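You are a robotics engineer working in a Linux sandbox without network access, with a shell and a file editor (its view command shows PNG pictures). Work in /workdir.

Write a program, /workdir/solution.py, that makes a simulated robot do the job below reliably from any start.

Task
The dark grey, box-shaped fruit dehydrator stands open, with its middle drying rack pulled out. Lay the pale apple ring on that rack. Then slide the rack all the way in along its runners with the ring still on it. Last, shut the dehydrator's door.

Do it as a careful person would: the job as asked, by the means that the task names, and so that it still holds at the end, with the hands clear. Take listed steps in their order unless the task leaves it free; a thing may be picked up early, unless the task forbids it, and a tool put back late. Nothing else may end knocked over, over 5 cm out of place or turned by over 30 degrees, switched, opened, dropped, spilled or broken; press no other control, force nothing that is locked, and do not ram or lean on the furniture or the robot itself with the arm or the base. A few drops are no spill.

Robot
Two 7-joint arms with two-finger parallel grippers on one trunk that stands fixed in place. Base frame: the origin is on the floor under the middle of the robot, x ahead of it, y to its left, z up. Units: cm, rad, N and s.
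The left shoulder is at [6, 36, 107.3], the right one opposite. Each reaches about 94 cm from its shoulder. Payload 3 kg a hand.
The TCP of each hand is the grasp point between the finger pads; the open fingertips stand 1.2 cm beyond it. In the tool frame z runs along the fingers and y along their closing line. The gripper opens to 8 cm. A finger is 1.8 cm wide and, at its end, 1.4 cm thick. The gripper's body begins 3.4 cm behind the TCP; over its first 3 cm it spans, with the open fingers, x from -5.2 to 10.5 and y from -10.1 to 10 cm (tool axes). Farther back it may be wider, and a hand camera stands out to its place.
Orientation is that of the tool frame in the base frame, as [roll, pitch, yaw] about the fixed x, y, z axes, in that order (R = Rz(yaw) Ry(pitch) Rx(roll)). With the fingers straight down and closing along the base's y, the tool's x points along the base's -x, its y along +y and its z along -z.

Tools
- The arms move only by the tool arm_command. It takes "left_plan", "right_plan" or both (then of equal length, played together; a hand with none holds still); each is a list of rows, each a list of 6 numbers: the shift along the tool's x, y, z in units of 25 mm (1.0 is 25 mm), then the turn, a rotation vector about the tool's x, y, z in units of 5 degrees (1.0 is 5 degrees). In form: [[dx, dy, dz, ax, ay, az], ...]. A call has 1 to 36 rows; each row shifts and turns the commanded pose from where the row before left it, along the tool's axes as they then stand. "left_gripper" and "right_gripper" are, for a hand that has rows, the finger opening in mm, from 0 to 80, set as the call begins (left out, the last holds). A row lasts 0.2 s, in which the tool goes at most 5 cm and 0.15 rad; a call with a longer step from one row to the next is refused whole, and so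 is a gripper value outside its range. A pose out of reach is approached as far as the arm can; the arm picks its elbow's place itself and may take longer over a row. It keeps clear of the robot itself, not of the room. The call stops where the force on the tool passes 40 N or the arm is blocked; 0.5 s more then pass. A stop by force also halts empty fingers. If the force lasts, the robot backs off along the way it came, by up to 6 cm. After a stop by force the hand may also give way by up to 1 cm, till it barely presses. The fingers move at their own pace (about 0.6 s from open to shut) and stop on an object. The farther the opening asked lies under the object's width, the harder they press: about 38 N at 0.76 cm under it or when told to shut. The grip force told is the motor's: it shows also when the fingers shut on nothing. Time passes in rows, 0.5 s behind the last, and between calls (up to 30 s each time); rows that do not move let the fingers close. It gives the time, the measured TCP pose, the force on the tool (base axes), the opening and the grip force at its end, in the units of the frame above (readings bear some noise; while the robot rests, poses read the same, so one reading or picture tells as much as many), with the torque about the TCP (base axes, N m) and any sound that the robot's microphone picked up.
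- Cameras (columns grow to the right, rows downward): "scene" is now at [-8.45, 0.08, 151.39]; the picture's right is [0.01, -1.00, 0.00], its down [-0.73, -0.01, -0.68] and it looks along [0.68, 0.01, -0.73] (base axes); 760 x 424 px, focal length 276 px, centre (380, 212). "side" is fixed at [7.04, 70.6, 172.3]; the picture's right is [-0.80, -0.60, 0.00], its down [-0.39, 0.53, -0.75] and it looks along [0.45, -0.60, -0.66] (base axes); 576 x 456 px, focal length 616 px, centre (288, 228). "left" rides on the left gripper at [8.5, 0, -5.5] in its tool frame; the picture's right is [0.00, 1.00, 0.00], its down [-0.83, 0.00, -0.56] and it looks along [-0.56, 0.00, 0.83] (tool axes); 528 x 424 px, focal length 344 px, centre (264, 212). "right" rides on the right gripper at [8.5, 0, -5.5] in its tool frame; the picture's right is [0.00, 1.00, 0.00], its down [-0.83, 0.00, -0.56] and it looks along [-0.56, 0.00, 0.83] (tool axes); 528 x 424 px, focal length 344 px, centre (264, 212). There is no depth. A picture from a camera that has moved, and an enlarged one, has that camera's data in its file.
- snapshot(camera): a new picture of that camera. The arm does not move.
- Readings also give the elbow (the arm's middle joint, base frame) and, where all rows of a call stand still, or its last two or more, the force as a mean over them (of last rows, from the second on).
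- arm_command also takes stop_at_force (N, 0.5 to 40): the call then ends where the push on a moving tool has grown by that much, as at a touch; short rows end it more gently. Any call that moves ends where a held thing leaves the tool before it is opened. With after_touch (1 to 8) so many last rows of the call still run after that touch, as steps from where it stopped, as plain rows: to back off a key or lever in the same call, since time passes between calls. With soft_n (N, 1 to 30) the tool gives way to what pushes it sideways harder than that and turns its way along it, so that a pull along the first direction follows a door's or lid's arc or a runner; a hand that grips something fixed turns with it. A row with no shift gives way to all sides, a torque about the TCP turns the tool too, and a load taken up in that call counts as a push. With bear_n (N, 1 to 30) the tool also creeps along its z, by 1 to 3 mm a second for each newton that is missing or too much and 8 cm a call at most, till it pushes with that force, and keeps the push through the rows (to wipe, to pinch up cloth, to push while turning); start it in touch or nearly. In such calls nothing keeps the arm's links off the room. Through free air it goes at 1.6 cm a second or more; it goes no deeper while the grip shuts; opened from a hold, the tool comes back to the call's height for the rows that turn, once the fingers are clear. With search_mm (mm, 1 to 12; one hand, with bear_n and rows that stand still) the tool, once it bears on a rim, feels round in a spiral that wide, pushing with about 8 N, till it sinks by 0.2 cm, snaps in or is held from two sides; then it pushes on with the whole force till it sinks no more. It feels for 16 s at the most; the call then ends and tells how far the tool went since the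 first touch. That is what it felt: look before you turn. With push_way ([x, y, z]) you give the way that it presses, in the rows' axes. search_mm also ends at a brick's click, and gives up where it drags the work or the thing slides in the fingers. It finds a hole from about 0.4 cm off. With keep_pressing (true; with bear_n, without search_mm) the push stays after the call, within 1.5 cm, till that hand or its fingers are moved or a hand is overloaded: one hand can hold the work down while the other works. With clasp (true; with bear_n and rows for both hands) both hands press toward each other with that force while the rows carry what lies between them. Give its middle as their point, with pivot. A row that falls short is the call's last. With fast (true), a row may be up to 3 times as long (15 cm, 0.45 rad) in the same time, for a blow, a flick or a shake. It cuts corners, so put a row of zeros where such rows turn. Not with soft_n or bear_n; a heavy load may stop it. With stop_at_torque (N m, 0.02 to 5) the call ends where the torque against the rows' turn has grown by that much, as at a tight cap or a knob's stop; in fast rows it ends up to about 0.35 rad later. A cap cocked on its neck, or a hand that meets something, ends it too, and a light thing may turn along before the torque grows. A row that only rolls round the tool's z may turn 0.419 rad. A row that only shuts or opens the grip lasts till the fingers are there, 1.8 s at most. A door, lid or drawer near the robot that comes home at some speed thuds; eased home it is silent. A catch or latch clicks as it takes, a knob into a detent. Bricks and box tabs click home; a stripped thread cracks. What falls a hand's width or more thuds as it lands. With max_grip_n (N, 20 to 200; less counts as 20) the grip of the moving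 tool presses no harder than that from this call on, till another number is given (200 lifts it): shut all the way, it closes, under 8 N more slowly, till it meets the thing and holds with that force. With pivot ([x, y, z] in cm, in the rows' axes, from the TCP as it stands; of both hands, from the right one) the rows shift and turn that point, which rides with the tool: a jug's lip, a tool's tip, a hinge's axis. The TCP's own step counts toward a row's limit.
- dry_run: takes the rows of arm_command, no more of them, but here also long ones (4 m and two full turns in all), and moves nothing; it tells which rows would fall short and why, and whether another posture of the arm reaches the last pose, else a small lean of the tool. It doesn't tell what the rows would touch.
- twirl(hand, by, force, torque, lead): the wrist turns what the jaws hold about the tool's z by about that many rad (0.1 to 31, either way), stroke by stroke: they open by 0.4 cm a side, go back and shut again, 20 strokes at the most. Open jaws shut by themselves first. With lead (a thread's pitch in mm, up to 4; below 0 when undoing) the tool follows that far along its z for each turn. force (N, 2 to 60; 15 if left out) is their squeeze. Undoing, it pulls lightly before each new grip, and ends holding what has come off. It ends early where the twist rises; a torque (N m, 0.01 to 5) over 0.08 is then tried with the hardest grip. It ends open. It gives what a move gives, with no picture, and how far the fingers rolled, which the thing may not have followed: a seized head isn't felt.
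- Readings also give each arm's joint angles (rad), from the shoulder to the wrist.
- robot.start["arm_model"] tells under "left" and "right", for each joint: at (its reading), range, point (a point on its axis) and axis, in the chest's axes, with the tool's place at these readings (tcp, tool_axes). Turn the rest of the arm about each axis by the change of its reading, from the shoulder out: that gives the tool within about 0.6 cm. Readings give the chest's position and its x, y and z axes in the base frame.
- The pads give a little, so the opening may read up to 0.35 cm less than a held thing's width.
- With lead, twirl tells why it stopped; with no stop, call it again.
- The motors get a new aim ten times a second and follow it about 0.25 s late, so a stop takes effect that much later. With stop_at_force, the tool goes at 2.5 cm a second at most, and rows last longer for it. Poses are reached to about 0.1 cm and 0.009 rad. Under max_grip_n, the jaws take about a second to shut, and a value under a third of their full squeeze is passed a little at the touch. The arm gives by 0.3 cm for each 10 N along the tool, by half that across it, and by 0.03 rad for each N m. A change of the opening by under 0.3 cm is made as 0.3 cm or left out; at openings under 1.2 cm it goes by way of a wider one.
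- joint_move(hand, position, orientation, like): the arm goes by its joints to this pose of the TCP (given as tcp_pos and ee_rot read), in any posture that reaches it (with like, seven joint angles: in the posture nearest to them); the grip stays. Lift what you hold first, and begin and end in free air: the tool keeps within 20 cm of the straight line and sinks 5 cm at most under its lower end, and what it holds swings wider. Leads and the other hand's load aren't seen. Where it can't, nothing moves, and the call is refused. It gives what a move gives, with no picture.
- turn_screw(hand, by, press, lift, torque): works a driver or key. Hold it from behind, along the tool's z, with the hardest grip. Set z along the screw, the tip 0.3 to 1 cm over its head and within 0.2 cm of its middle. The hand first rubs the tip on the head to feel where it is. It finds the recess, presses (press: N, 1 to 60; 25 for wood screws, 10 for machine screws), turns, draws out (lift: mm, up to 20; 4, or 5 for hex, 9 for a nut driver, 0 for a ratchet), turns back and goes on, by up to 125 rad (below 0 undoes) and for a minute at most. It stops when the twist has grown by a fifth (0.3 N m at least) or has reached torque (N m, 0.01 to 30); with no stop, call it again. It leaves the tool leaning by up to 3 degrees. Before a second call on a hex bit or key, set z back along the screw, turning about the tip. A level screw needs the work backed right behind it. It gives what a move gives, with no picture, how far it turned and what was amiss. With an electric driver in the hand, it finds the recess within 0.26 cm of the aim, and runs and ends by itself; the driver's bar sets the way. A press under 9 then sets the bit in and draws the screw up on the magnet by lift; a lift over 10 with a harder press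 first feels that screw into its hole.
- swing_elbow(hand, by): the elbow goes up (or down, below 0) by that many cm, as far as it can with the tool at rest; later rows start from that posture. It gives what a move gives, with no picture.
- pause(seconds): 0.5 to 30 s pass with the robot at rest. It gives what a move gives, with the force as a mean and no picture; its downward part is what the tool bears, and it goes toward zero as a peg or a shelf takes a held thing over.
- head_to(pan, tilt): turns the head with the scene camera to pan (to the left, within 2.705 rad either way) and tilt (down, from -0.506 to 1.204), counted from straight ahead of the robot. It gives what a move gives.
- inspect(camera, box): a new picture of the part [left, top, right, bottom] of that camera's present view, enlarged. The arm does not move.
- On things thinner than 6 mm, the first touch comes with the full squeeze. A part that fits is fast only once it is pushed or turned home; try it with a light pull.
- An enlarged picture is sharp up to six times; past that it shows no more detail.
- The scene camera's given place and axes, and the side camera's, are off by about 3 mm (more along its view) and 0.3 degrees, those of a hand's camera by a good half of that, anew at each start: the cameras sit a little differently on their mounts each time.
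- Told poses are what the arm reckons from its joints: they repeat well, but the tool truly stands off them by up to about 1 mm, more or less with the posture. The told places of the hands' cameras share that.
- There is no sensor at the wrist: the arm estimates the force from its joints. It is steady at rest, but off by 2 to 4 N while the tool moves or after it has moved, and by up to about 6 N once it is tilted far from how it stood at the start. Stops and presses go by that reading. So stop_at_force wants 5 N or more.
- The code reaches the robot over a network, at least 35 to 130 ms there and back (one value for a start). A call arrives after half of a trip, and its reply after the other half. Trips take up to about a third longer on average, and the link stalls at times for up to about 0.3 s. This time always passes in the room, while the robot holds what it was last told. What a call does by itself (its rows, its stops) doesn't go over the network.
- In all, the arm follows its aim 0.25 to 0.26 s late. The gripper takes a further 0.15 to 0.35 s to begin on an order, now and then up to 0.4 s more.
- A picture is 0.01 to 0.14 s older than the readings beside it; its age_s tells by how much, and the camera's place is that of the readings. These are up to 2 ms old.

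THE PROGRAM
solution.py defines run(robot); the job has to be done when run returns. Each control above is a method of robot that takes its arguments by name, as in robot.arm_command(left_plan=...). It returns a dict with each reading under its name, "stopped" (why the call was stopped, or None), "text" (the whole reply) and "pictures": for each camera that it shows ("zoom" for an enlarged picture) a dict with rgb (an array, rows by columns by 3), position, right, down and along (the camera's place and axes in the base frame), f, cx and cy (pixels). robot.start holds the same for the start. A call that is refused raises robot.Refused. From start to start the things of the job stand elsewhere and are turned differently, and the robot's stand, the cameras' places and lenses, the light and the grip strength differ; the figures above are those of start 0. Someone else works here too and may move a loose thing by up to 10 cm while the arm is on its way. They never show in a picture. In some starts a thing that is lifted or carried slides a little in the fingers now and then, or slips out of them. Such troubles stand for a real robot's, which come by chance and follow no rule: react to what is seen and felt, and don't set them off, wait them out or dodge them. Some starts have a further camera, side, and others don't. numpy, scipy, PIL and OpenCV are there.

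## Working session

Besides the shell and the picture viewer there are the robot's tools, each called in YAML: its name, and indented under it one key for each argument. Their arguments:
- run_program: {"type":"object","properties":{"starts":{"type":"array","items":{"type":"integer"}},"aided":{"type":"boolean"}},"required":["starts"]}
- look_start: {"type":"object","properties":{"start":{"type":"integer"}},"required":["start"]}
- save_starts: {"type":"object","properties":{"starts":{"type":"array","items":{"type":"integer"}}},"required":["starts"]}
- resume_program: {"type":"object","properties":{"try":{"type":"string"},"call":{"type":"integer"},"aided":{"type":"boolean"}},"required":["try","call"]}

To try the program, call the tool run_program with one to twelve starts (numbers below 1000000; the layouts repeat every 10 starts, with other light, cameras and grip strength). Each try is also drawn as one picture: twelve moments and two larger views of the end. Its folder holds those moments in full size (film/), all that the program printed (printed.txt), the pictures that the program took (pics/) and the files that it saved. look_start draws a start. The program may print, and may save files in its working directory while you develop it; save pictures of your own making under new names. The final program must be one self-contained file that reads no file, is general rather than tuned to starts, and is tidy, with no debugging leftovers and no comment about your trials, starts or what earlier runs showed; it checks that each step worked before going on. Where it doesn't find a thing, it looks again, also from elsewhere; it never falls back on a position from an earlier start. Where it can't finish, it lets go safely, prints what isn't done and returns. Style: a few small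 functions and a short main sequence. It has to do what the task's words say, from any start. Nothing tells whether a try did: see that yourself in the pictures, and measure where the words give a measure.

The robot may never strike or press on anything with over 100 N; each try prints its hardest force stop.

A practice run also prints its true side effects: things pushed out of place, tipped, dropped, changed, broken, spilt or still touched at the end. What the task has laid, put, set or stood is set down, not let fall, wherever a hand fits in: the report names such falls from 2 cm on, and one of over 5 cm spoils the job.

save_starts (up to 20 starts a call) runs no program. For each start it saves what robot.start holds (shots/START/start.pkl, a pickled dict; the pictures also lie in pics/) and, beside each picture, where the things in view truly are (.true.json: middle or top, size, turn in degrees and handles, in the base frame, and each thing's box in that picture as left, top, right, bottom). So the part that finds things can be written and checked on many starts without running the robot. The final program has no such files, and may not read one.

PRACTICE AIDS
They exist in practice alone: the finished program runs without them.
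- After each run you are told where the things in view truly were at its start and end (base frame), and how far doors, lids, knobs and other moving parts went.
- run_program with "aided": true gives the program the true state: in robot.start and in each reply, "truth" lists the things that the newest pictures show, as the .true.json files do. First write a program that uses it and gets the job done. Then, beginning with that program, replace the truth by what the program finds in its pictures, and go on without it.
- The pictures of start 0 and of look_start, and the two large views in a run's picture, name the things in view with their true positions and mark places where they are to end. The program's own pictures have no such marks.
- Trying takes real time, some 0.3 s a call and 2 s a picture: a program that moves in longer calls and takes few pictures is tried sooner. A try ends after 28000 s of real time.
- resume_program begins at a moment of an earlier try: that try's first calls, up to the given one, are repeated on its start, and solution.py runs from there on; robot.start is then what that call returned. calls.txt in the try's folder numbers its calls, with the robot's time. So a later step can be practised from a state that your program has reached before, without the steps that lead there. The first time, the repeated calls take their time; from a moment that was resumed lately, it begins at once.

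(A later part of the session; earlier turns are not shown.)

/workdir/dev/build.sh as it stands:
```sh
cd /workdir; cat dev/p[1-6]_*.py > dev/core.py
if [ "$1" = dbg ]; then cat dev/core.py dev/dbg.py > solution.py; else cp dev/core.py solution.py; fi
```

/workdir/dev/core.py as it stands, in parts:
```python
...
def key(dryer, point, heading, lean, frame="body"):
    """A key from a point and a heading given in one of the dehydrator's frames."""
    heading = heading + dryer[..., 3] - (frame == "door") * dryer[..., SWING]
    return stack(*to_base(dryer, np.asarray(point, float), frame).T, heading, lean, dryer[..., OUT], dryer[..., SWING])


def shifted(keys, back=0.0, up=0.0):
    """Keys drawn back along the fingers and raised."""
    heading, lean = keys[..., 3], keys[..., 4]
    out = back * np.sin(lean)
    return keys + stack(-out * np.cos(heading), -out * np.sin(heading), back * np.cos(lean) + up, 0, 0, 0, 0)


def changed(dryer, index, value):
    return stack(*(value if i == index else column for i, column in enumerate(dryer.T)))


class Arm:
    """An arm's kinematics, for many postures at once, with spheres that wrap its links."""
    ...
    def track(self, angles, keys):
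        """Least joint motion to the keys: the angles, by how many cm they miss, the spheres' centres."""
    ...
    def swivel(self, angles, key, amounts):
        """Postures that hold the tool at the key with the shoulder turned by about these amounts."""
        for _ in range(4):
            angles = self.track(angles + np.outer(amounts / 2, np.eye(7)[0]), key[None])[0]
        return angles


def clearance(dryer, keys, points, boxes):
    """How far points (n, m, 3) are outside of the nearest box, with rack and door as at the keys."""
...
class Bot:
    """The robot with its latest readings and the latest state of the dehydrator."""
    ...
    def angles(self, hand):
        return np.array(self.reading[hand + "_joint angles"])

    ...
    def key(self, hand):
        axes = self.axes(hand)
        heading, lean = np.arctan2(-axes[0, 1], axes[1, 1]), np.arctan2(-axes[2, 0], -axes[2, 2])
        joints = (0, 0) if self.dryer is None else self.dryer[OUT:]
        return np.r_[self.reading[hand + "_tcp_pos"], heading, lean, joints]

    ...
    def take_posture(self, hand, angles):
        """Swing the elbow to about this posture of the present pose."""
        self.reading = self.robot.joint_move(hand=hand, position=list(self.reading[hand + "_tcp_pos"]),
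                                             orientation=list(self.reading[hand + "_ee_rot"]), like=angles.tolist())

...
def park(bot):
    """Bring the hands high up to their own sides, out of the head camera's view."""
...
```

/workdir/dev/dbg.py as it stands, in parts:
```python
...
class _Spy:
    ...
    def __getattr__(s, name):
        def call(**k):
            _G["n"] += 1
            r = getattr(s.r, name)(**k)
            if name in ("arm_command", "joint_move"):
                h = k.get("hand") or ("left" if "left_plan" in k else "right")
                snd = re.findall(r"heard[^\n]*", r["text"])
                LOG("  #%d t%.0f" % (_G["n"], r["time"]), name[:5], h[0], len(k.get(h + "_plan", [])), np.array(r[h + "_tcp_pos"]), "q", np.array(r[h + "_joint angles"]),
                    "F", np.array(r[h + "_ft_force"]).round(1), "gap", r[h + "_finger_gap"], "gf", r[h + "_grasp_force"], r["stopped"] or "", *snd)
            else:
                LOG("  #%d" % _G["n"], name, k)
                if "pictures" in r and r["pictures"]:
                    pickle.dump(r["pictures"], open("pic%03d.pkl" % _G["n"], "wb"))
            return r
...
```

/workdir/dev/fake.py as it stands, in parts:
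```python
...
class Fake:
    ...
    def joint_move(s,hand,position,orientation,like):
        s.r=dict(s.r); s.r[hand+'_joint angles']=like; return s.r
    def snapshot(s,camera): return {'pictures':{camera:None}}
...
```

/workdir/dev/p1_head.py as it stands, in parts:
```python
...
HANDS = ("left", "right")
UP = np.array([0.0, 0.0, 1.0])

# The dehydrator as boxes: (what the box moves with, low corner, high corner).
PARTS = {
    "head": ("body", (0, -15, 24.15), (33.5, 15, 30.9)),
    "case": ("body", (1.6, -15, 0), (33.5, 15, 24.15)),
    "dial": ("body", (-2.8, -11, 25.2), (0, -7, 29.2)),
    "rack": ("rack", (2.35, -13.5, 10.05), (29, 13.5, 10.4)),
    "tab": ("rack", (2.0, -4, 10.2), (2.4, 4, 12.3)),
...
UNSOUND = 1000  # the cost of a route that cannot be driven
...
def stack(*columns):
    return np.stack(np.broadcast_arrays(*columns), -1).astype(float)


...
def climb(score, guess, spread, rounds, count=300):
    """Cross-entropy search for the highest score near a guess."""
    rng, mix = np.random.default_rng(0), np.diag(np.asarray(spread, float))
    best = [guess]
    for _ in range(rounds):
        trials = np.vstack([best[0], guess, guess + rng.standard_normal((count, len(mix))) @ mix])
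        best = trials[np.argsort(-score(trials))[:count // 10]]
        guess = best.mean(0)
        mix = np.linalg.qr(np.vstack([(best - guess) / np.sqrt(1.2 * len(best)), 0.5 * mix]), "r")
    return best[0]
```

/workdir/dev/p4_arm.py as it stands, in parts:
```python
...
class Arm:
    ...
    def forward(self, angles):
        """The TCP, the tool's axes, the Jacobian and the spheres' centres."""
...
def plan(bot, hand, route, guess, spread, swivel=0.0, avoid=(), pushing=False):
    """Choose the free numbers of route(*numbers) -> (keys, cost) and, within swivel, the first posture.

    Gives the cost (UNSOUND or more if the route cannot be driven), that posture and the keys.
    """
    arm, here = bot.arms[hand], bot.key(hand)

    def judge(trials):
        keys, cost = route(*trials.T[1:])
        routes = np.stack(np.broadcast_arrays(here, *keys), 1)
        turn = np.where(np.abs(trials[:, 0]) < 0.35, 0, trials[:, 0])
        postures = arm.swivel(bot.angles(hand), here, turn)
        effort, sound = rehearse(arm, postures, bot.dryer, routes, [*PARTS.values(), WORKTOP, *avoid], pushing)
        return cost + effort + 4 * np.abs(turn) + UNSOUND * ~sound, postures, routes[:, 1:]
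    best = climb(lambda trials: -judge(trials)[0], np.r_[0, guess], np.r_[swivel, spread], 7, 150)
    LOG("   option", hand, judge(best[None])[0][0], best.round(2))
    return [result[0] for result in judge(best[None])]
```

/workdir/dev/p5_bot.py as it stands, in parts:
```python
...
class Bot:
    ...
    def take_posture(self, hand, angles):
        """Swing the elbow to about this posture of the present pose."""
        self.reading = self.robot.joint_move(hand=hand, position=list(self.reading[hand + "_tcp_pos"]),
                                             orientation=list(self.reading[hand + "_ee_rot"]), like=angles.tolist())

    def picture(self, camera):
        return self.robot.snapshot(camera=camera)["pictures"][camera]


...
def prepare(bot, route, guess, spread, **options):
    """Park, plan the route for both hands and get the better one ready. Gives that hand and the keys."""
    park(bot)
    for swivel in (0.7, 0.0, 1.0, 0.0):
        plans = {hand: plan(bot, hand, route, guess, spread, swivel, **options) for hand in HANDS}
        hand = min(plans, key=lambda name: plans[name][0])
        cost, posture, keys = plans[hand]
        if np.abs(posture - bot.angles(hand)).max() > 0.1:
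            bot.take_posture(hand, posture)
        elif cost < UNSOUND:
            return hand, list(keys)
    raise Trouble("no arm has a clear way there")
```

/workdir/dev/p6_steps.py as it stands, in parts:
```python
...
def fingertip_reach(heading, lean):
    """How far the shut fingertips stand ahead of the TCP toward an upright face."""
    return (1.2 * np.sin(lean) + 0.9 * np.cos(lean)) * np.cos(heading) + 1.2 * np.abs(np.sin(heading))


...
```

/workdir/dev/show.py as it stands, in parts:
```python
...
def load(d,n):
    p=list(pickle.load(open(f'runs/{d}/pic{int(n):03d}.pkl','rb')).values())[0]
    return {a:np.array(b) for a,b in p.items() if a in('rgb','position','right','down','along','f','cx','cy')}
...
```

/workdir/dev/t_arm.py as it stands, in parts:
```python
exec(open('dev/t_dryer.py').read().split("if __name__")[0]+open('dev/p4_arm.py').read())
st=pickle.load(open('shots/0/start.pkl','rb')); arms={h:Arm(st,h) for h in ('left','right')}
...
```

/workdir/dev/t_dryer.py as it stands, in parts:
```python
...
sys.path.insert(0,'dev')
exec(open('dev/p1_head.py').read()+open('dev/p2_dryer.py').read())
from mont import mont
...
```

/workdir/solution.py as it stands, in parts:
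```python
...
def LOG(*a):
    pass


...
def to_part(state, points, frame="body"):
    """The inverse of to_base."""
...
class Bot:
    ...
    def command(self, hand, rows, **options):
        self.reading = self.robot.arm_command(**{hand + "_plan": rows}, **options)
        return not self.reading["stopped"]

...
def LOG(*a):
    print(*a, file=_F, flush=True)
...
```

```bash
cd /workdir && cat > /tmp/pr.py <<'EOF'
import sys,pickle,numpy as np
sys.path.insert(0,'dev'); import core as C
np.set_printoptions(suppress=True,linewidth=220,precision=2)
st=pickle.load(open('shots/1/start.pkl','rb')); arm=C.Arm(st,'right')
dryer=np.array([73.98,-24.75,85.65,.005,18.12,1.916])
def route(heading, first_lean, last_lean):
    def at(out, gap, lean):
        point = C.stack(C.PARTS["tab"][1][0] - C.fingertip_reach(heading, lean) - gap, 0, 11.5)
        return C.key(C.changed(dryer, C.OUT, out), point, heading, lean, "rack")
    start, near = at(dryer[4], 3.5, first_lean), at(1.8, 0, last_lean)
    return [C.shifted(start, up=16), start, near, at(0, 0, last_lean), at(0, 8, last_lean)]
for q0 in ([-0.09,-0.79,-0.22,2.15,-0.16,1.76,-0.28],[0.7,-1.05,-0.54,2.11,-0.5,1.96,0.21]):
    q=np.array([q0]); K=[np.r_[32,-50,130,0,0,dryer[4:]],*route(0,.79,1.07)]
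    for a,b in zip(K,K[1:]):
        for kk in np.linspace(a,b,2+int(np.linalg.norm((b-a)[:5]*[1,1,1,25,25])/4))[1:]:
            q,e,S=arm.track(q,kk[None]); m=C.clearance(dryer,kk[None],S,[*C.PARTS.values(),C.WORKTOP])[0]-arm.radii
            print(kk[:5],q[0],e,m[:-5].min().round(1),m[:-5].argmin())
    print()
EOF
python3 /tmp/pr.py; grep -A6 -h ">> push_rack" runs/003_start1/printed.txt runs/003_start9/printed.txt runs/008_start1/log.txt 2>/dev/null | cut -c1-170
```

```text
[ 33.9  -47.71 128.47   0.     0.07] [-0.08 -0.82 -0.19  2.23 -0.12  1.65 -0.23] [0.] 21.8 0
[ 35.8  -45.43 126.94   0.     0.14] [-0.07 -0.85 -0.16  2.31 -0.09  1.53 -0.18] [0.] 21.6 0
[ 37.69 -43.14 125.4    0.     0.22] [-0.05 -0.87 -0.12  2.39 -0.07  1.4  -0.14] [0.] 21.5 0
[ 39.59 -40.86 123.87   0.     0.29] [-0.03 -0.88 -0.09  2.47 -0.04  1.26 -0.09] [0.] 21.4 0
[ 41.49 -38.57 122.34   0.     0.36] [-0.02 -0.87 -0.05  2.53 -0.02  1.12 -0.05] [0.] 21.2 0
[ 43.39 -36.28 120.81   0.     0.43] [ 0.   -0.86 -0.01  2.6  -0.    0.97 -0.01] [0.] 21.0 0
[ 45.28 -34.   119.28   0.     0.5 ] [ 0.01 -0.82  0.04  2.65  0.01  0.82  0.04] [0.] 20.7 0
[ 47.18 -31.71 117.75   0.     0.57] [ 0.02 -0.77  0.09  2.69  0.02  0.65  0.09] [0.] 20.4 0
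[ 49.08 -29.43 116.21   0.     0.65] [ 0.01 -0.71  0.16  2.72  0.01  0.48  0.15] [0.] 19.3 47
[ 50.98 -27.14 114.68   0.     0.72] [-0.03 -0.62  0.24  2.73 -0.01  0.31  0.23] [0.] 16.1 47
[ 52.87 -24.86 113.15   0.01   0.79] [-0.12 -0.53  0.37  2.73 -0.06  0.14  0.33] [0.01] 12.8 47
[ 52.87 -24.86 109.95   0.01   0.79] [-0.18 -0.48  0.44  2.77 -0.08  0.04  0.37] [0.] 12.1 47
[ 52.87 -24.86 106.75   0.01   0.79] [-0.29 -0.42  0.55  2.8  -0.12 -0.07  0.41] [0.01] 10.8 26
[ 52.87 -24.86 103.55   0.01   0.79] [-0.48 -0.37  0.74  2.83 -0.13 -0.18  0.45] [0.02] 10.1 26
[ 52.87 -24.86 100.35   0.01   0.79] [-0.76 -0.32  1.02  2.84 -0.1  -0.29  0.45] [0.03] 9.3 14
[ 52.87 -24.86  97.15   0.01   0.79] [-1.11 -0.29  1.41  2.84 -0.02 -0.4   0.42] [0.04] 6.5 14
[ 56.18 -24.84  97.15   0.01   0.84] [-1.47 -0.3   1.74  2.75 -0.01 -0.46  0.4 ] [0.01] 6.4 14
[ 59.48 -24.82  97.15   0.01   0.88] [-1.73 -0.36  1.96  2.66 -0.06 -0.5   0.46] [0.38] 6.0 20
[ 62.78 -24.81  97.15   0.01   0.93] [-1.9  -0.44  2.08  2.56 -0.11 -0.5   0.53] [1.85] 5.2 20
[ 66.09 -24.79  97.15   0.01   0.98] [-2.01 -0.52  2.16  2.46 -0.13 -0.5   0.58] [3.02] 4.5 20
[ 69.39 -24.77  97.15   0.01   1.02] [-2.11 -0.6   2.22  2.35 -0.14 -0.5   0.61] [3.89] 3.9 20
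[ 72.7  -24.76  97.15   0.01   1.07] [-2.19 -0.68  2.27  2.24 -0.13 -0.5   0.64] [4.46] 2.5 26
[ 74.5  -24.75  97.15   0.01   1.07] [-2.24 -0.7   2.3   2.17 -0.15 -0.5   0.65] [3.4] 0.8 26
[ 70.5  -24.77  97.15   0.01   1.07] [-2.13 -0.65  2.24  2.32 -0.1  -0.5   0.62] [5.67] 3.9 50
[ 66.5  -24.79  97.15   0.01   1.07] [-2.01 -0.6   2.17  2.46 -0.05 -0.5   0.58] [7.71] 7.4 50

[ 33.9  -47.71 128.47   0.     0.07] [ 0.71 -1.07 -0.53  2.19 -0.51  1.84  0.26] [0.] 36.8 26
[ 35.8  -45.43 126.94   0.     0.14] [ 0.73 -1.08 -0.52  2.27 -0.52  1.72  0.31] [0.] 34.8 26
[ 37.69 -43.14 125.4    0.     0.22] [ 0.74 -1.09 -0.52  2.35 -0.55  1.59  0.36] [0.] 32.8 26
[ 39.59 -40.86 123.87   0.     0.29] [ 0.76 -1.09 -0.52  2.43 -0.58  1.46  0.41] [0.] 30.9 23
[ 41.49 -38.57 122.34   0.     0.36] [ 0.77 -1.07 -0.53  2.49 -0.62  1.33  0.47] [0.] 28.9 23
[ 43.39 -36.28 120.81   0.     0.43] [ 0.78 -1.04 -0.54  2.55 -0.67  1.19  0.53] [0.] 27.0 20
[ 45.28 -34.   119.28   0.     0.5 ] [ 0.8  -0.99 -0.56  2.6  -0.74  1.04  0.6 ] [0.] 25.1 17
[ 47.18 -31.71 117.75   0.     0.57] [ 0.8  -0.92 -0.57  2.63 -0.81  0.89  0.69] [0.] 22.6 47
[ 49.08 -29.43 116.21   0.     0.65] [ 0.8  -0.82 -0.58  2.65 -0.9   0.73  0.79] [0.] 19.3 47
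[ 50.98 -27.14 114.68   0.     0.72] [ 0.79 -0.7  -0.57  2.65 -1.01  0.57  0.93] [0.01] 16.1 47
[ 52.87 -24.86 113.15   0.01   0.79] [ 0.75 -0.56 -0.54  2.62 -1.15  0.42  1.11] [0.01] 12.8 47
[ 52.87 -24.86 109.95   0.01   0.79] [ 0.7  -0.49 -0.54  2.65 -1.27  0.33  1.22] [0.] 12.1 47
[ 52.87 -24.86 106.75   0.01   0.79] [ 0.65 -0.4  -0.52  2.65 -1.43  0.25  1.39] [0.01] 10.8 26
[ 52.87 -24.86 103.55   0.01   0.79] [ 0.62 -0.3  -0.51  2.62 -1.65  0.19  1.63] [0.02] 10.1 26
[ 52.87 -24.86 100.35   0.01   0.79] [ 0.63 -0.21 -0.53  2.58 -1.91  0.16  1.92] [0.02] 9.3 14
[ 52.87 -24.86  97.15   0.01   0.79] [ 0.72 -0.12 -0.59  2.54 -2.17  0.16  2.  ] [6.33] 6.4 20
[ 56.18 -24.84  97.15   0.01   0.84] [ 0.8  -0.02 -0.67  2.42 -2.33  0.15  2.  ] [12.2] 6.3 20
[ 59.48 -24.82  97.15   0.01   0.88] [ 0.74  0.08 -0.6   2.31 -2.5   0.14  2.  ] [17.77] 6.1 17
[ 62.78 -24.81  97.15   0.01   0.93] [ 0.49  0.15 -0.34  2.22 -2.58  0.17  2.  ] [19.8] 5.9 17
[ 66.09 -24.79  97.15   0.01   0.98] [ 0.2   0.21 -0.06  2.14 -2.59  0.21  2.  ] [19.16] 4.5 8
[ 69.39 -24.77  97.15   0.01   1.02] [-0.06  0.29  0.21  2.06 -2.57  0.27  2.  ] [17.03] 3.2 9
[ 72.7  -24.76  97.15   0.01   1.07] [-0.3   0.39  0.46  1.98 -2.54  0.34  2.  ] [13.78] 1.4 8
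[ 74.5  -24.75  97.15   0.01   1.07] [-0.47  0.49  0.65  1.93 -2.47  0.38  2.  ] [9.09] 0.2 8
[ 70.5  -24.77  97.15   0.01   1.07] [-0.68  0.44  0.86  2.09 -2.5   0.45  2.  ] [9.5] 4.1 9
[ 66.5  -24.79  97.15   0.01   1.07] [-0.9   0.4   1.09  2.24 -2.52  0.51  2.  ] [9.8] 5.6 26
```

```bash
cd /workdir && cp solution.py /tmp/keep.py && cat dev/core.py > solution.py && cat >> solution.py <<'EOF'
def run(robot):
    np.set_printoptions(suppress=True, precision=2, linewidth=200)
    bot = Bot(robot); park(bot); h="right"; arm=bot.arms[h]
    def show(t): print(t, bot.angles(h), np.array(bot.reading[h+"_elbow"]), "t%.0f"%bot.reading["time"])
    show("park"); q0=bot.angles(h)
    for a in (-0.4,-0.8,-1.2,-1.8,0,0.4,1.5,0):
        want=arm.swivel(q0[None],bot.key(h),np.array([a]))[0]
        try: bot.take_posture(h,want); show("%s %s ->"%(a,want))
        except robot.Refused as e: print(a,"refused",e)
    for by in (-3,-8,-10,-10,15,15,15):
        try: bot.reading=robot.swing_elbow(hand=h,by=by); show("swing %d"%by)
        except robot.Refused as e: print(by,"refused",e)
    print(bot.reading["text"][:300])
    raise SystemExit
EOF
echo ok
```

```text
ok
```

run_program:
  starts: [1]
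  aided: true

```text
start 1: the program ran to its end; ended at 32 s after 17 calls; force stops 0; side effects: none; picture: runs/011_start1/film.png
truly, at the start (base frame, cm): apple ring middle [77.0, 25.8, 87.7], turned 180.0 degrees; middle drying tray top [70.0, -25.0, 96.4], turned -180.0 degrees; middle drying tray middle [71.3, -25.0, 96.2], slid to 18.0 (shut 0.0, open 20.0); dehydrator door middle [58.9, -5.5, 98.0], turned to 110.0 degrees (shut 0.0, open 110.0); dehydrator dial middle [72.4, -34.0, 113.2], turned to 0.0 degrees (shut 0.0, open 150.0)
truly, at the end (base frame, cm): apple ring middle [77.0, 25.8, 87.7], turned 180.0 degrees; middle drying tray top [70.0, -25.0, 96.4], turned -180.0 degrees; middle drying tray middle [71.3, -25.0, 96.2], slid to 18.0 (shut 0.0, open 20.0); dehydrator door middle [58.9, -5.5, 98.0], turned to 110.0 degrees (shut 0.0, open 110.0)
truly, parts that move: middle drying tray slides from 0 (shut) to 200 (open) mm: 180 at the start, 180 to 180 on the way, 180 at the end; dehydrator door turns from 0 (shut) to 110 (open) degrees: 110 at the start, 110 to 110 on the way, 110 at the end; dehydrator dial turns from 0 (shut) to 150 (open) degrees: 0 at the start, 0 to 0 on the way, 0 at the end
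park [-0.12 -0.79 -0.21  2.15 -0.15  1.76 -0.3 ] [-10.8  -35.8  135.28] t6
-0.4 [-0.57 -0.76  0.04  2.16  0.03  1.74 -0.54] -> [-0.54 -0.76  0.03  2.15  0.02  1.74 -0.52] [ -7.39 -27.7  135.9 ] t8
-0.8 [-1.04 -0.82  0.29  2.15  0.22  1.78 -0.79] -> [-0.97 -0.8   0.26  2.15  0.19  1.77 -0.75] [ -1.91 -20.6  135.01] t9
-1.2 [-1.51 -0.97  0.49  2.13  0.43  1.89 -1.08] -> [-1.41 -0.93  0.45  2.13  0.38  1.86 -1.02] [  6.2  -14.91 132.21] t11
-1.8 [-2.21 -1.36  0.54  2.07  0.73  2.28 -1.59] -> [-1.72 -1.06  0.54  2.1   0.51  1.98 -1.22] [ 13.79 -12.7  128.8 ] t12
0 [-0.12 -0.79 -0.21  2.15 -0.15  1.76 -0.3 ] -> [-0.12 -0.79 -0.21  2.15 -0.15  1.76 -0.3 ] [-10.79 -35.69 135.32] t15
0.4 [ 0.33 -0.89 -0.42  2.14 -0.34  1.84 -0.05] -> [ 0.29 -0.88 -0.41  2.14 -0.32  1.83 -0.07] [-11.8  -44.71 133.2 ] t17
1.5 [ 1.46 -1.47 -0.48  2.02 -0.78  2.43  0.78] -> [ 0.71 -1.05 -0.54  2.11 -0.5   1.97  0.2 ] [ -9.5  -54.79 129.08] t18
0 [-0.12 -0.79 -0.21  2.15 -0.15  1.76 -0.3 ] -> [-0.12 -0.79 -0.21  2.15 -0.15  1.76 -0.3 ] [-10.7  -35.72 135.29] t20
swing -3 [ 0.34 -0.9  -0.43  2.13 -0.34  1.84 -0.03] [-11.81 -45.99 132.79] t22
swing -8 [ 1.02 -1.22 -0.56  2.07 -0.64  2.13  0.44] [ -4.51 -61.59 124.59] t23
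swing -10 [ 1.7  -1.56 -0.39  1.98 -0.81  2.57  0.97] [ 13.11 -66.89 115.21] t25
swing -10 [ 2.01 -1.66 -0.24  1.91 -0.79  2.79  1.28] [ 21.61 -64.19 112.58] t26
swing 15 [ 0.85 -1.13 -0.56  2.09 -0.56  2.04  0.31] [ -7.48 -58.1  127.19] t28
swing 15 [-0.31 -0.77 -0.1   2.15 -0.07  1.75 -0.41] [ -9.5  -31.91 135.79] t31
swing 15 [-0.31 -0.77 -0.1   2.15 -0.07  1.75 -0.41] [ -9.5  -31.91 135.79] t32
time: 31.6
left_tcp_pos: [31.95, 50.0, 129.99]
left_ee_rot: [3.142, 0.0, 3.141]
left_ft_force: [0.2, -0.7, -3.6]
left_torque: [0.06, -0.09, 0.12]
left_finger_gap: 7.99
left_grasp_force: 0.1
left_joint angles: [0.164, -0.841, -0.351, 2.142, -0.267, 1.803, -0.136]
left_elbow: [-11.71, 41.81, 134.1]
ri
```

```bash
cd /workdir && python3 - <<'EOF'
def sub(p,*pairs):
    s=open(p).read()
    for a,b in pairs:
        assert a in s,a
        s=s.replace(a,b)
    open(p,'w').write(s)
sub('dev/p1_head.py',
 ("UP = np.array([0.0, 0.0, 1.0])\n","UP = np.array([0.0, 0.0, 1.0])\nRNG = np.random.default_rng(0)\n"),
 ("""    rng, mix = np.random.default_rng(0), np.diag(np.asarray(spread, float))
    best = [guess]
""","""    best, mix = [guess], np.diag(np.asarray(spread, float))
"""),("rng.standard_normal","RNG.standard_normal"))
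sub('dev/p4_arm.py',
 ("turn = np.where(np.abs(trials[:, 0]) < 0.35, 0, trials[:, 0])","turn = np.where(np.abs(trials[:, 0]) < 0.35, 0, trials[:, 0].clip(-1.2, 1.2))"),
 ("that posture and the keys.","that posture, the keys and the numbers."),
 ("return [result[0] for result in judge(best[None])]","return [result[0] for result in judge(best[None])] + [best[1:]]"))
sub('dev/p5_bot.py',
 ("""like=angles.tolist())
""","""like=angles.tolist())
        now, wanted = self.arms[hand].forward(np.array([self.angles(hand), angles]))[3][:, 0, 2]
        if wanted < now - 1.5:
            self.reading = self.robot.swing_elbow(hand=hand, by=float(wanted - now))
"""),
 ("for swivel in (0.7, 0.0, 1.0, 0.0):","for swivel in (0.7, 0.0, 1.0, 0.0, 1.0, 0.0):"),
 ("""        cost, posture, keys = plans[hand]
        if np.abs(posture - bot.angles(hand)).max() > 0.1:
            bot.take_posture(hand, posture)
        elif cost < UNSOUND:
            return hand, list(keys)
""","""        cost, posture, keys, numbers = plans[hand]
        if cost < UNSOUND:
            if np.abs(posture - bot.angles(hand)).max() < 0.1:
                return hand, list(keys)
            bot.take_posture(hand, posture)
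            guess = numbers
"""))
sub('dev/dbg.py',('if name in ("arm_command", "joint_move"):','if name in ("arm_command", "joint_move", "swing_elbow"):'))
sub('dev/fake.py',("s.r[hand+'_joint angles']=like;","s.r[hand+'_joint angles']=like;"))
EOF
sh dev/build.sh dbg
```

```text
(no output)
```

run_program:
  starts: [21,24,25,31]

```text
start 21: the program ran to its end; ended at 212 s after 60 calls; force stops 0; side effects: none; picture: runs/012_start21/film.png
truly, at the start (base frame, cm): apple ring middle [77.0, 25.8, 87.7], turned 180.0 degrees; middle drying tray top [70.0, -25.0, 96.4], turned -180.0 degrees; middle drying tray middle [71.3, -25.0, 96.2], slid to 18.0 (shut 0.0, open 20.0); dehydrator door middle [58.9, -5.5, 98.0], turned to 110.0 degrees (shut 0.0, open 110.0); dehydrator dial middle [72.4, -34.0, 113.2], turned to 0.0 degrees (shut 0.0, open 150.0)
truly, at the end (base frame, cm): apple ring middle [81.6, -20.6, 96.7], turned 141.0 degrees; middle drying tray top [88.0, -25.0, 96.4], turned -180.0 degrees; middle drying tray middle [89.3, -25.0, 96.2], slid to 0.0 (shut 0.0, open 20.0); dehydrator door middle [74.3, -25.2, 98.0], turned to 0.0 degrees (shut 0.0, open 110.0)
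truly, parts that move: middle drying tray slides from 0 (shut) to 200 (open) mm: 180 at the start, -0 to 180 on the way, 0 at the end; dehydrator door turns from 0 (shut) to 110 (open) degrees: 110 at the start, 0 to 110 on the way, 0 at the end; dehydrator dial turns from 0 (shut) to 150 (open) degrees: 0 at the start, 0 to 0 on the way, 0 at the end; steriliser thermostat turns from 0 (shut) to 160 (open) degrees: 0 at the start, 0 to 0 on the way, 0 at the end; top drying tray slides from 0 (shut) to 200 (open) mm: 0 at the start, 0 to 0 on the way, 0 at the end; bottom drying tray slides from 0 (shut) to 200 (open) mm: 0 at the start, 0 to 0 on the way, 0 at the end

start 24: the program ran to its end; ended at 219 s after 58 calls; force stops 0; side effects: none; picture: runs/012_start24/film.png
truly, at the start (base frame, cm): apple ring middle [62.0, 42.9, 87.7], turned 180.0 degrees; middle drying tray top [55.0, -5.0, 96.4], turned -180.0 degrees; middle drying tray middle [56.3, -5.0, 96.2], slid to 18.0 (shut 0.0, open 20.0); dehydrator door middle [43.9, 14.5, 98.0], turned to 110.0 degrees (shut 0.0, open 110.0); dehydrator dial middle [57.4, -14.0, 113.2], turned to 0.0 degrees (shut 0.0, open 150.0); top drying tray middle [74.3, -5.0, 103.2], slid to 0.0 (shut 0.0, open 20.0); fruit dehydrator middle [75.2, -5.0, 101.5], turned -90.0 degrees; bottom drying tray middle [74.3, -5.0, 89.2], slid to 0.0 (shut 0.0, open 20.0)
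truly, at the end (base frame, cm): apple ring middle [66.4, -2.9, 96.7], turned 143.0 degrees; middle drying tray top [73.0, -5.0, 96.4], turned -180.0 degrees; middle drying tray middle [74.3, -5.0, 96.2], slid to 0.0 (shut 0.0, open 20.0); dehydrator door middle [59.3, -5.2, 98.0], turned to 0.0 degrees (shut 0.0, open 110.0)
truly, parts that move: middle drying tray slides from 0 (shut) to 200 (open) mm: 180 at the start, 0 to 180 on the way, 0 at the end; dehydrator door turns from 0 (shut) to 110 (open) degrees: 110 at the start, 0 to 110 on the way, 0 at the end; dehydrator dial turns from 0 (shut) to 150 (open) degrees: 0 at the start, 0 to 0 on the way, 0 at the end; top drying tray slides from 0 (shut) to 200 (open) mm: 0 at the start, 0 to 0 on the way, 0 at the end; bottom drying tray slides from 0 (shut) to 200 (open) mm: 0 at the start, 0 to 0 on the way, 0 at the end; steriliser thermostat turns from 0 (shut) to 160 (open) degrees: 0 at the start, 0 to 0 on the way, 0 at the end

start 25: the program ran to its end; ended at 251 s after 65 calls; force stops 0; side effects: none; picture: runs/012_start25/film.png
truly, at the start (base frame, cm): apple ring middle [62.0, 41.1, 87.7], turned 180.0 degrees; middle drying tray top [55.0, 10.0, 96.4], turned 180.0 degrees; middle drying tray middle [56.3, 10.0, 96.2], slid to 18.0 (shut 0.0, open 20.0); dehydrator door middle [44.0, 29.5, 98.0], turned to 110.0 degrees (shut 0.0, open 110.0); dehydrator dial middle [57.4, 1.0, 113.2], turned to 0.0 degrees (shut 0.0, open 150.0); fruit dehydrator middle [75.3, 10.0, 101.5], turned -90.0 degrees; top drying tray middle [74.3, 10.0, 103.2], slid to 0.0 (shut 0.0, open 20.0); apple ring board middle [62.0, 44.1, 86.7], turned 180.0 degrees; bottom drying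 tray middle [74.3, 10.0, 89.2], slid to 0.0 (shut 0.0, open 20.0)
truly, at the end (base frame, cm): apple ring middle [66.6, 10.5, 96.7], turned 127.0 degrees; middle drying tray middle [74.3, 10.0, 96.2], slid to 0.0 (shut 0.0, open 20.0); dehydrator door middle [59.3, 9.8, 98.0], turned to 0.0 degrees (shut 0.0, open 110.0)
truly, parts that move: middle drying tray slides from 0 (shut) to 200 (open) mm: 180 at the start, 0 to 180 on the way, 0 at the end; dehydrator door turns from 0 (shut) to 110 (open) degrees: 110 at the start, 0 to 110 on the way, 0 at the end; dehydrator dial turns from 0 (shut) to 150 (open) degrees: 0 at the start, 0 to 0 on the way, 0 at the end; top drying tray slides from 0 (shut) to 200 (open) mm: 0 at the start, 0 to 0 on the way, 0 at the end; bottom drying tray slides from 0 (shut) to 200 (open) mm: 0 at the start, 0 to 0 on the way, 0 at the end

start 31: the program ran to its end; ended at 211 s after 60 calls; force stops 0; side effects: none; picture: runs/012_start31/film.png
truly, at the start (base frame, cm): apple ring middle [77.0, 25.8, 87.7], turned 180.0 degrees; middle drying tray top [70.0, -25.0, 96.4], turned -180.0 degrees; middle drying tray middle [71.3, -25.0, 96.2], slid to 18.0 (shut 0.0, open 20.0); dehydrator door middle [58.9, -5.5, 98.0], turned to 110.0 degrees (shut 0.0, open 110.0); dehydrator dial middle [72.4, -34.0, 113.2], turned to 0.0 degrees (shut 0.0, open 150.0)
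truly, at the end (base frame, cm): apple ring middle [81.5, -21.3, 96.7], turned 125.0 degrees; middle drying tray top [88.0, -25.0, 96.4], turned -180.0 degrees; middle drying tray middle [89.3, -25.0, 96.2], slid to 0.0 (shut 0.0, open 20.0); dehydrator door middle [74.3, -25.2, 98.0], turned to 0.0 degrees (shut 0.0, open 110.0)
truly, parts that move: middle drying tray slides from 0 (shut) to 200 (open) mm: 180 at the start, -0 to 180 on the way, 0 at the end; dehydrator door turns from 0 (shut) to 110 (open) degrees: 110 at the start, 0 to 110 on the way, 0 at the end; dehydrator dial turns from 0 (shut) to 150 (open) degrees: 0 at the start, 0 to 0 on the way, 0 at the end; steriliser thermostat turns from 0 (shut) to 160 (open) degrees: 0 at the start, 0 to 0 on the way, 0 at the end; top drying tray slides from 0 (shut) to 200 (open) mm: 0 at the start, 0 to 0 on the way, 0 at the end; bottom drying tray slides from 0 (shut) to 200 (open) mm: 0 at the start, 0 to 0 on the way, 0 at the end
```

```bash
cd /workdir && sed -n '/push_rack/,/<< push_rack/p' runs/012_start21/log.txt | cut -c1-150; sed -n '/>> press_door/,/<< press_door/p' runs/012_start21/log.txt | cut -c1-150; grep -h -o "#.*heard.*" runs/012*/log.txt | sed -E 's/q \[.*\] F/F/; s/stopped in (row [0-9]+).*got/\1/'
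```

```text
>> push_rack
   option right 0.134192638127292 [ 0.   -0.2  -0.61 -0.37]
  #32 t87 arm_c r 9 [ 31.91 -49.98 129.85] q [-0.09 -0.79 -0.23  2.15 -0.16  1.76 -0.28] F [-1.5  2.1  0.2] gap 8.0 gf 0.1 
   option left 23.38674182648545 [-0.38 -0.03  1.03  1.16]
   option right 22.6377949545452 [1.45 0.   0.74 1.07]
  #33 t92 joint r 0 [ 31.91 -50.   129.86] q [ 0.57 -0.99 -0.51  2.12 -0.44  1.91  0.11] F [-0.8  0.1 -0.3] gap 8.0 gf 0.1 
  #34 t94 swing r 0 [ 31.92 -49.99 129.85] q [ 1.27 -1.37 -0.54  2.05 -0.72  2.28  0.62] F [ 0.5  0.3 -0.1] gap 8.0 gf 0.0 
   option left 1064.2367541322744 [0.   0.11 0.43 1.14]
   option right 18.599171810478758 [ 0.   -0.    0.64  1.04]
  #35 t101 arm_c r 13 [ 52.9  -24.83 113.06] q [ 1.65 -1.27 -1.02  2.51 -1.54  1.36  1.17] F [ 0.9  1.  -0.3] gap 0.0 gf 23.4 
  #36 t104 arm_c r 8 [ 53.09 -24.79  97.07] q [ 1.66 -1.28 -1.42  2.65 -1.94  1.18  1.34] F [0.9 1.9 2. ] gap 0.0 gf 23.6 
  #37 t112 arm_c r 8 [ 72.61 -24.73  97.05] q [ 2.   -1.38 -1.67  2.15 -2.52  0.97  1.43] F [0.5 2.4 0.5] gap 0.0 gf 22.7 
  #38 t117 arm_c r 36 [ 73.89 -24.62  97.1 ] q [ 2.04 -1.39 -1.67  2.1  -2.51  0.96  1.41] F [0.8 2.2 0.4] gap 0.0 gf 23.5 stopped in row 21 (right ha
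  #39 t119 arm_c r 6 [ 65.9  -24.74  97.09] q [ 1.87 -1.33 -1.63  2.38 -2.53  1.04  1.51] F [ 3.   1.9 -0.2] gap 0.0 gf 23.2 
<< push_rack True
>> press_door
   option right 0.20715843759271027 [ 0.   -0.52 -0.46  0.85]
  #51 t177 arm_c r 9 [ 32.05 -49.99 130.05] q [ 0.89 -1.14 -0.56  2.09 -0.58  2.05  0.34] F [-0.9 -1.   1. ] gap 8.0 gf 0.1 
   option left 1110.949157941581 [ 0.09 -0.48  1.05]
   option right 15.457413834740018 [-0.04  0.25  0.9 ]
  #52 t183 arm_c r 12 [ 54.72 -30.73 113.36] q [ 1.17 -0.93 -1.02  2.61 -1.66  0.66  1.18] F [0.5 0.9 0. ] gap 0.0 gf 25.7 
  #53 t186 arm_c r 8 [ 54.94 -30.89  97.37] q [ 1.43 -0.87 -1.48  2.64 -2.31  0.65  1.66] F [1.8 1.1 0.6] gap 0.0 gf 25.1 
  #54 t192 arm_c r 7 [ 67.69 -36.68  97.31] q [ 1.75 -0.91 -1.85  2.17 -2.14  0.29  1.23] F [1.3 2.3 0. ] gap 0.0 gf 25.3  heard: click
  #55 t196 arm_c r 36 [ 68.79 -36.7   97.38] q [ 1.78 -0.92 -1.87  2.13 -2.1   0.27  1.18] F [-2.8  2.4 -0.5] gap 0.0 gf 25.6 stopped in row 19 (right
  #56 t198 arm_c r 4 [ 62.87 -36.77  97.29] q [ 1.59 -0.9  -1.76  2.31 -2.22  0.29  1.28] F [ 2.2  2.7 -0.1] gap 0.0 gf 24.9 
<< press_door True
#54 t192 arm_c r 7 [ 67.69 -36.68  97.31] F [1.3 2.3 0. ] gap 0.0 gf 25.3  heard: click
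#52 t196 arm_c l 6 [ 52.65 -16.66  97.59] F [ 2.2 -2.   2. ] gap 0.0 gf 0.0  heard: click
#59 t227 arm_c l 6 [52.19 -1.92 97.69] F [ 0.8  0.6 -1.2] gap 0.0 gf 0.1  heard: click
#54 t192 arm_c r 6 [ 67.45 -36.53  98.02] F [-0.7 -1.  -0.3] gap 0.0 gf 22.6  heard: click
```

View /workdir/runs/012_start21/film.png

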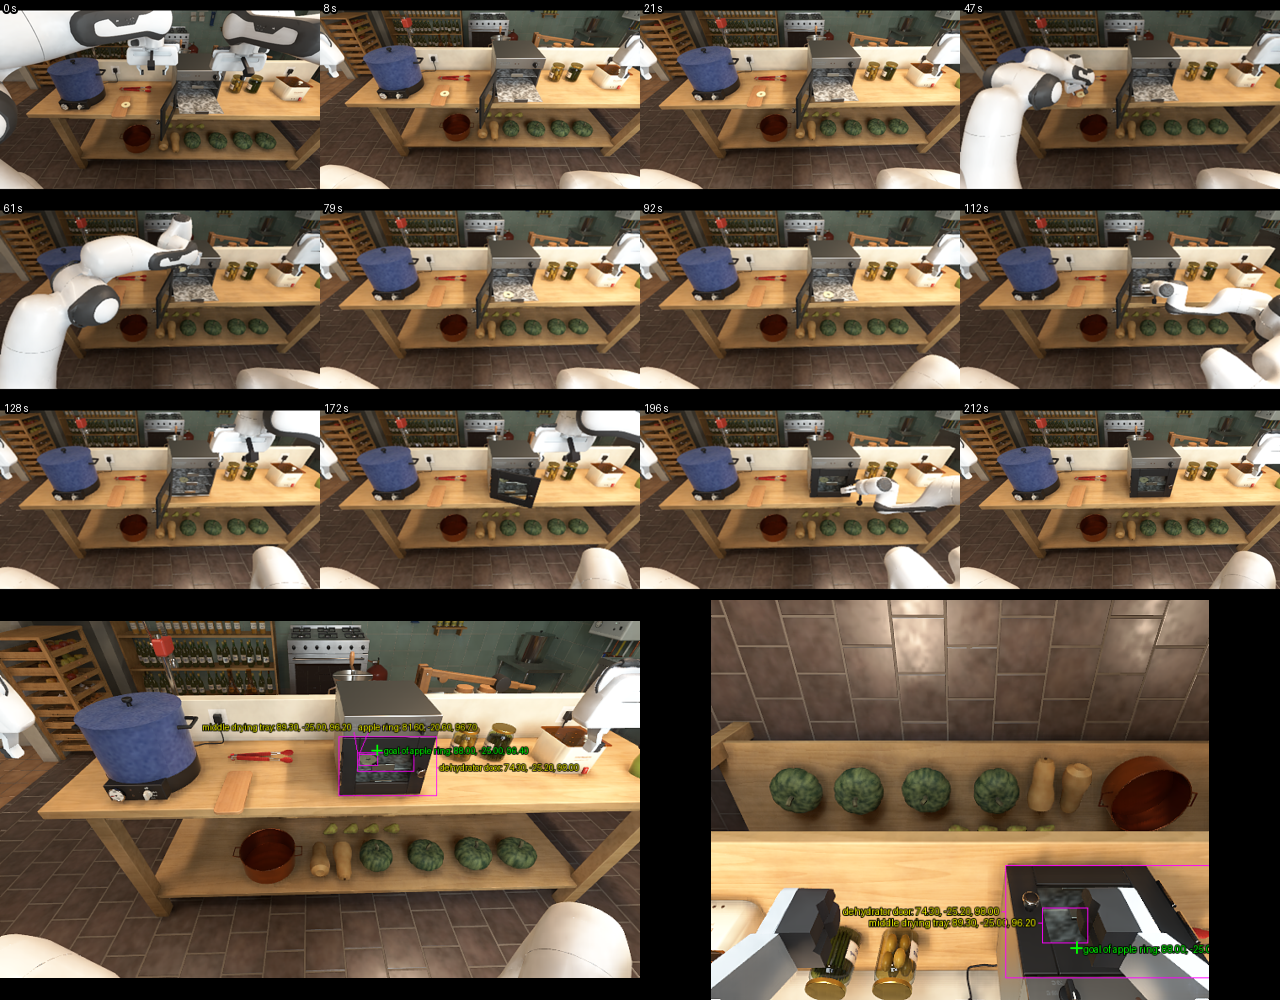

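```bash
cd /workdir && cat > dev/drop.py <<'EOF'

# ---- practice only: let the ring go once during the first carry
_D = {"armed": False, "k": 0, "done": False}
_carry = carry_ring
def carry_ring(bot, hand, keys):
    _D["armed"] = not _D["done"]; _D["k"] = 0
    r = _carry(bot, hand, keys); _D["armed"] = False
    return r
_follow = Bot.follow
def _f(self, hand, keys, step=2.5, **o):
    if _D["armed"]:
        _D["k"] += 1
        seed = int(abs(self.robot.start["pictures"]["scene"]["rgb"].astype(int).sum())) % 6
        k, share = [(2, .15), (2, .7), (3, .4), (3, .95), (4, .6), (5, .5)][seed]
        if _D["k"] == k:
            _D["armed"] = False; _D["done"] = True
            here = self.key(hand); mid = here + share * (keys[0] - here)
            _follow(self, hand, [mid]); LOG("DROP at", k, share, to_part(self.dryer, mid[:3]))
            self.command(hand, [[0.] * 6] * 4, **{hand + "_gripper": 80})
            return _follow(self, hand, keys, step, **{hand + "_gripper": 25})
    return _follow(self, hand, keys, step, **o)
Bot.follow = _f
EOF
sh dev/build.sh dbg; cat dev/drop.py >> solution.py
```

```text
(no output)
```

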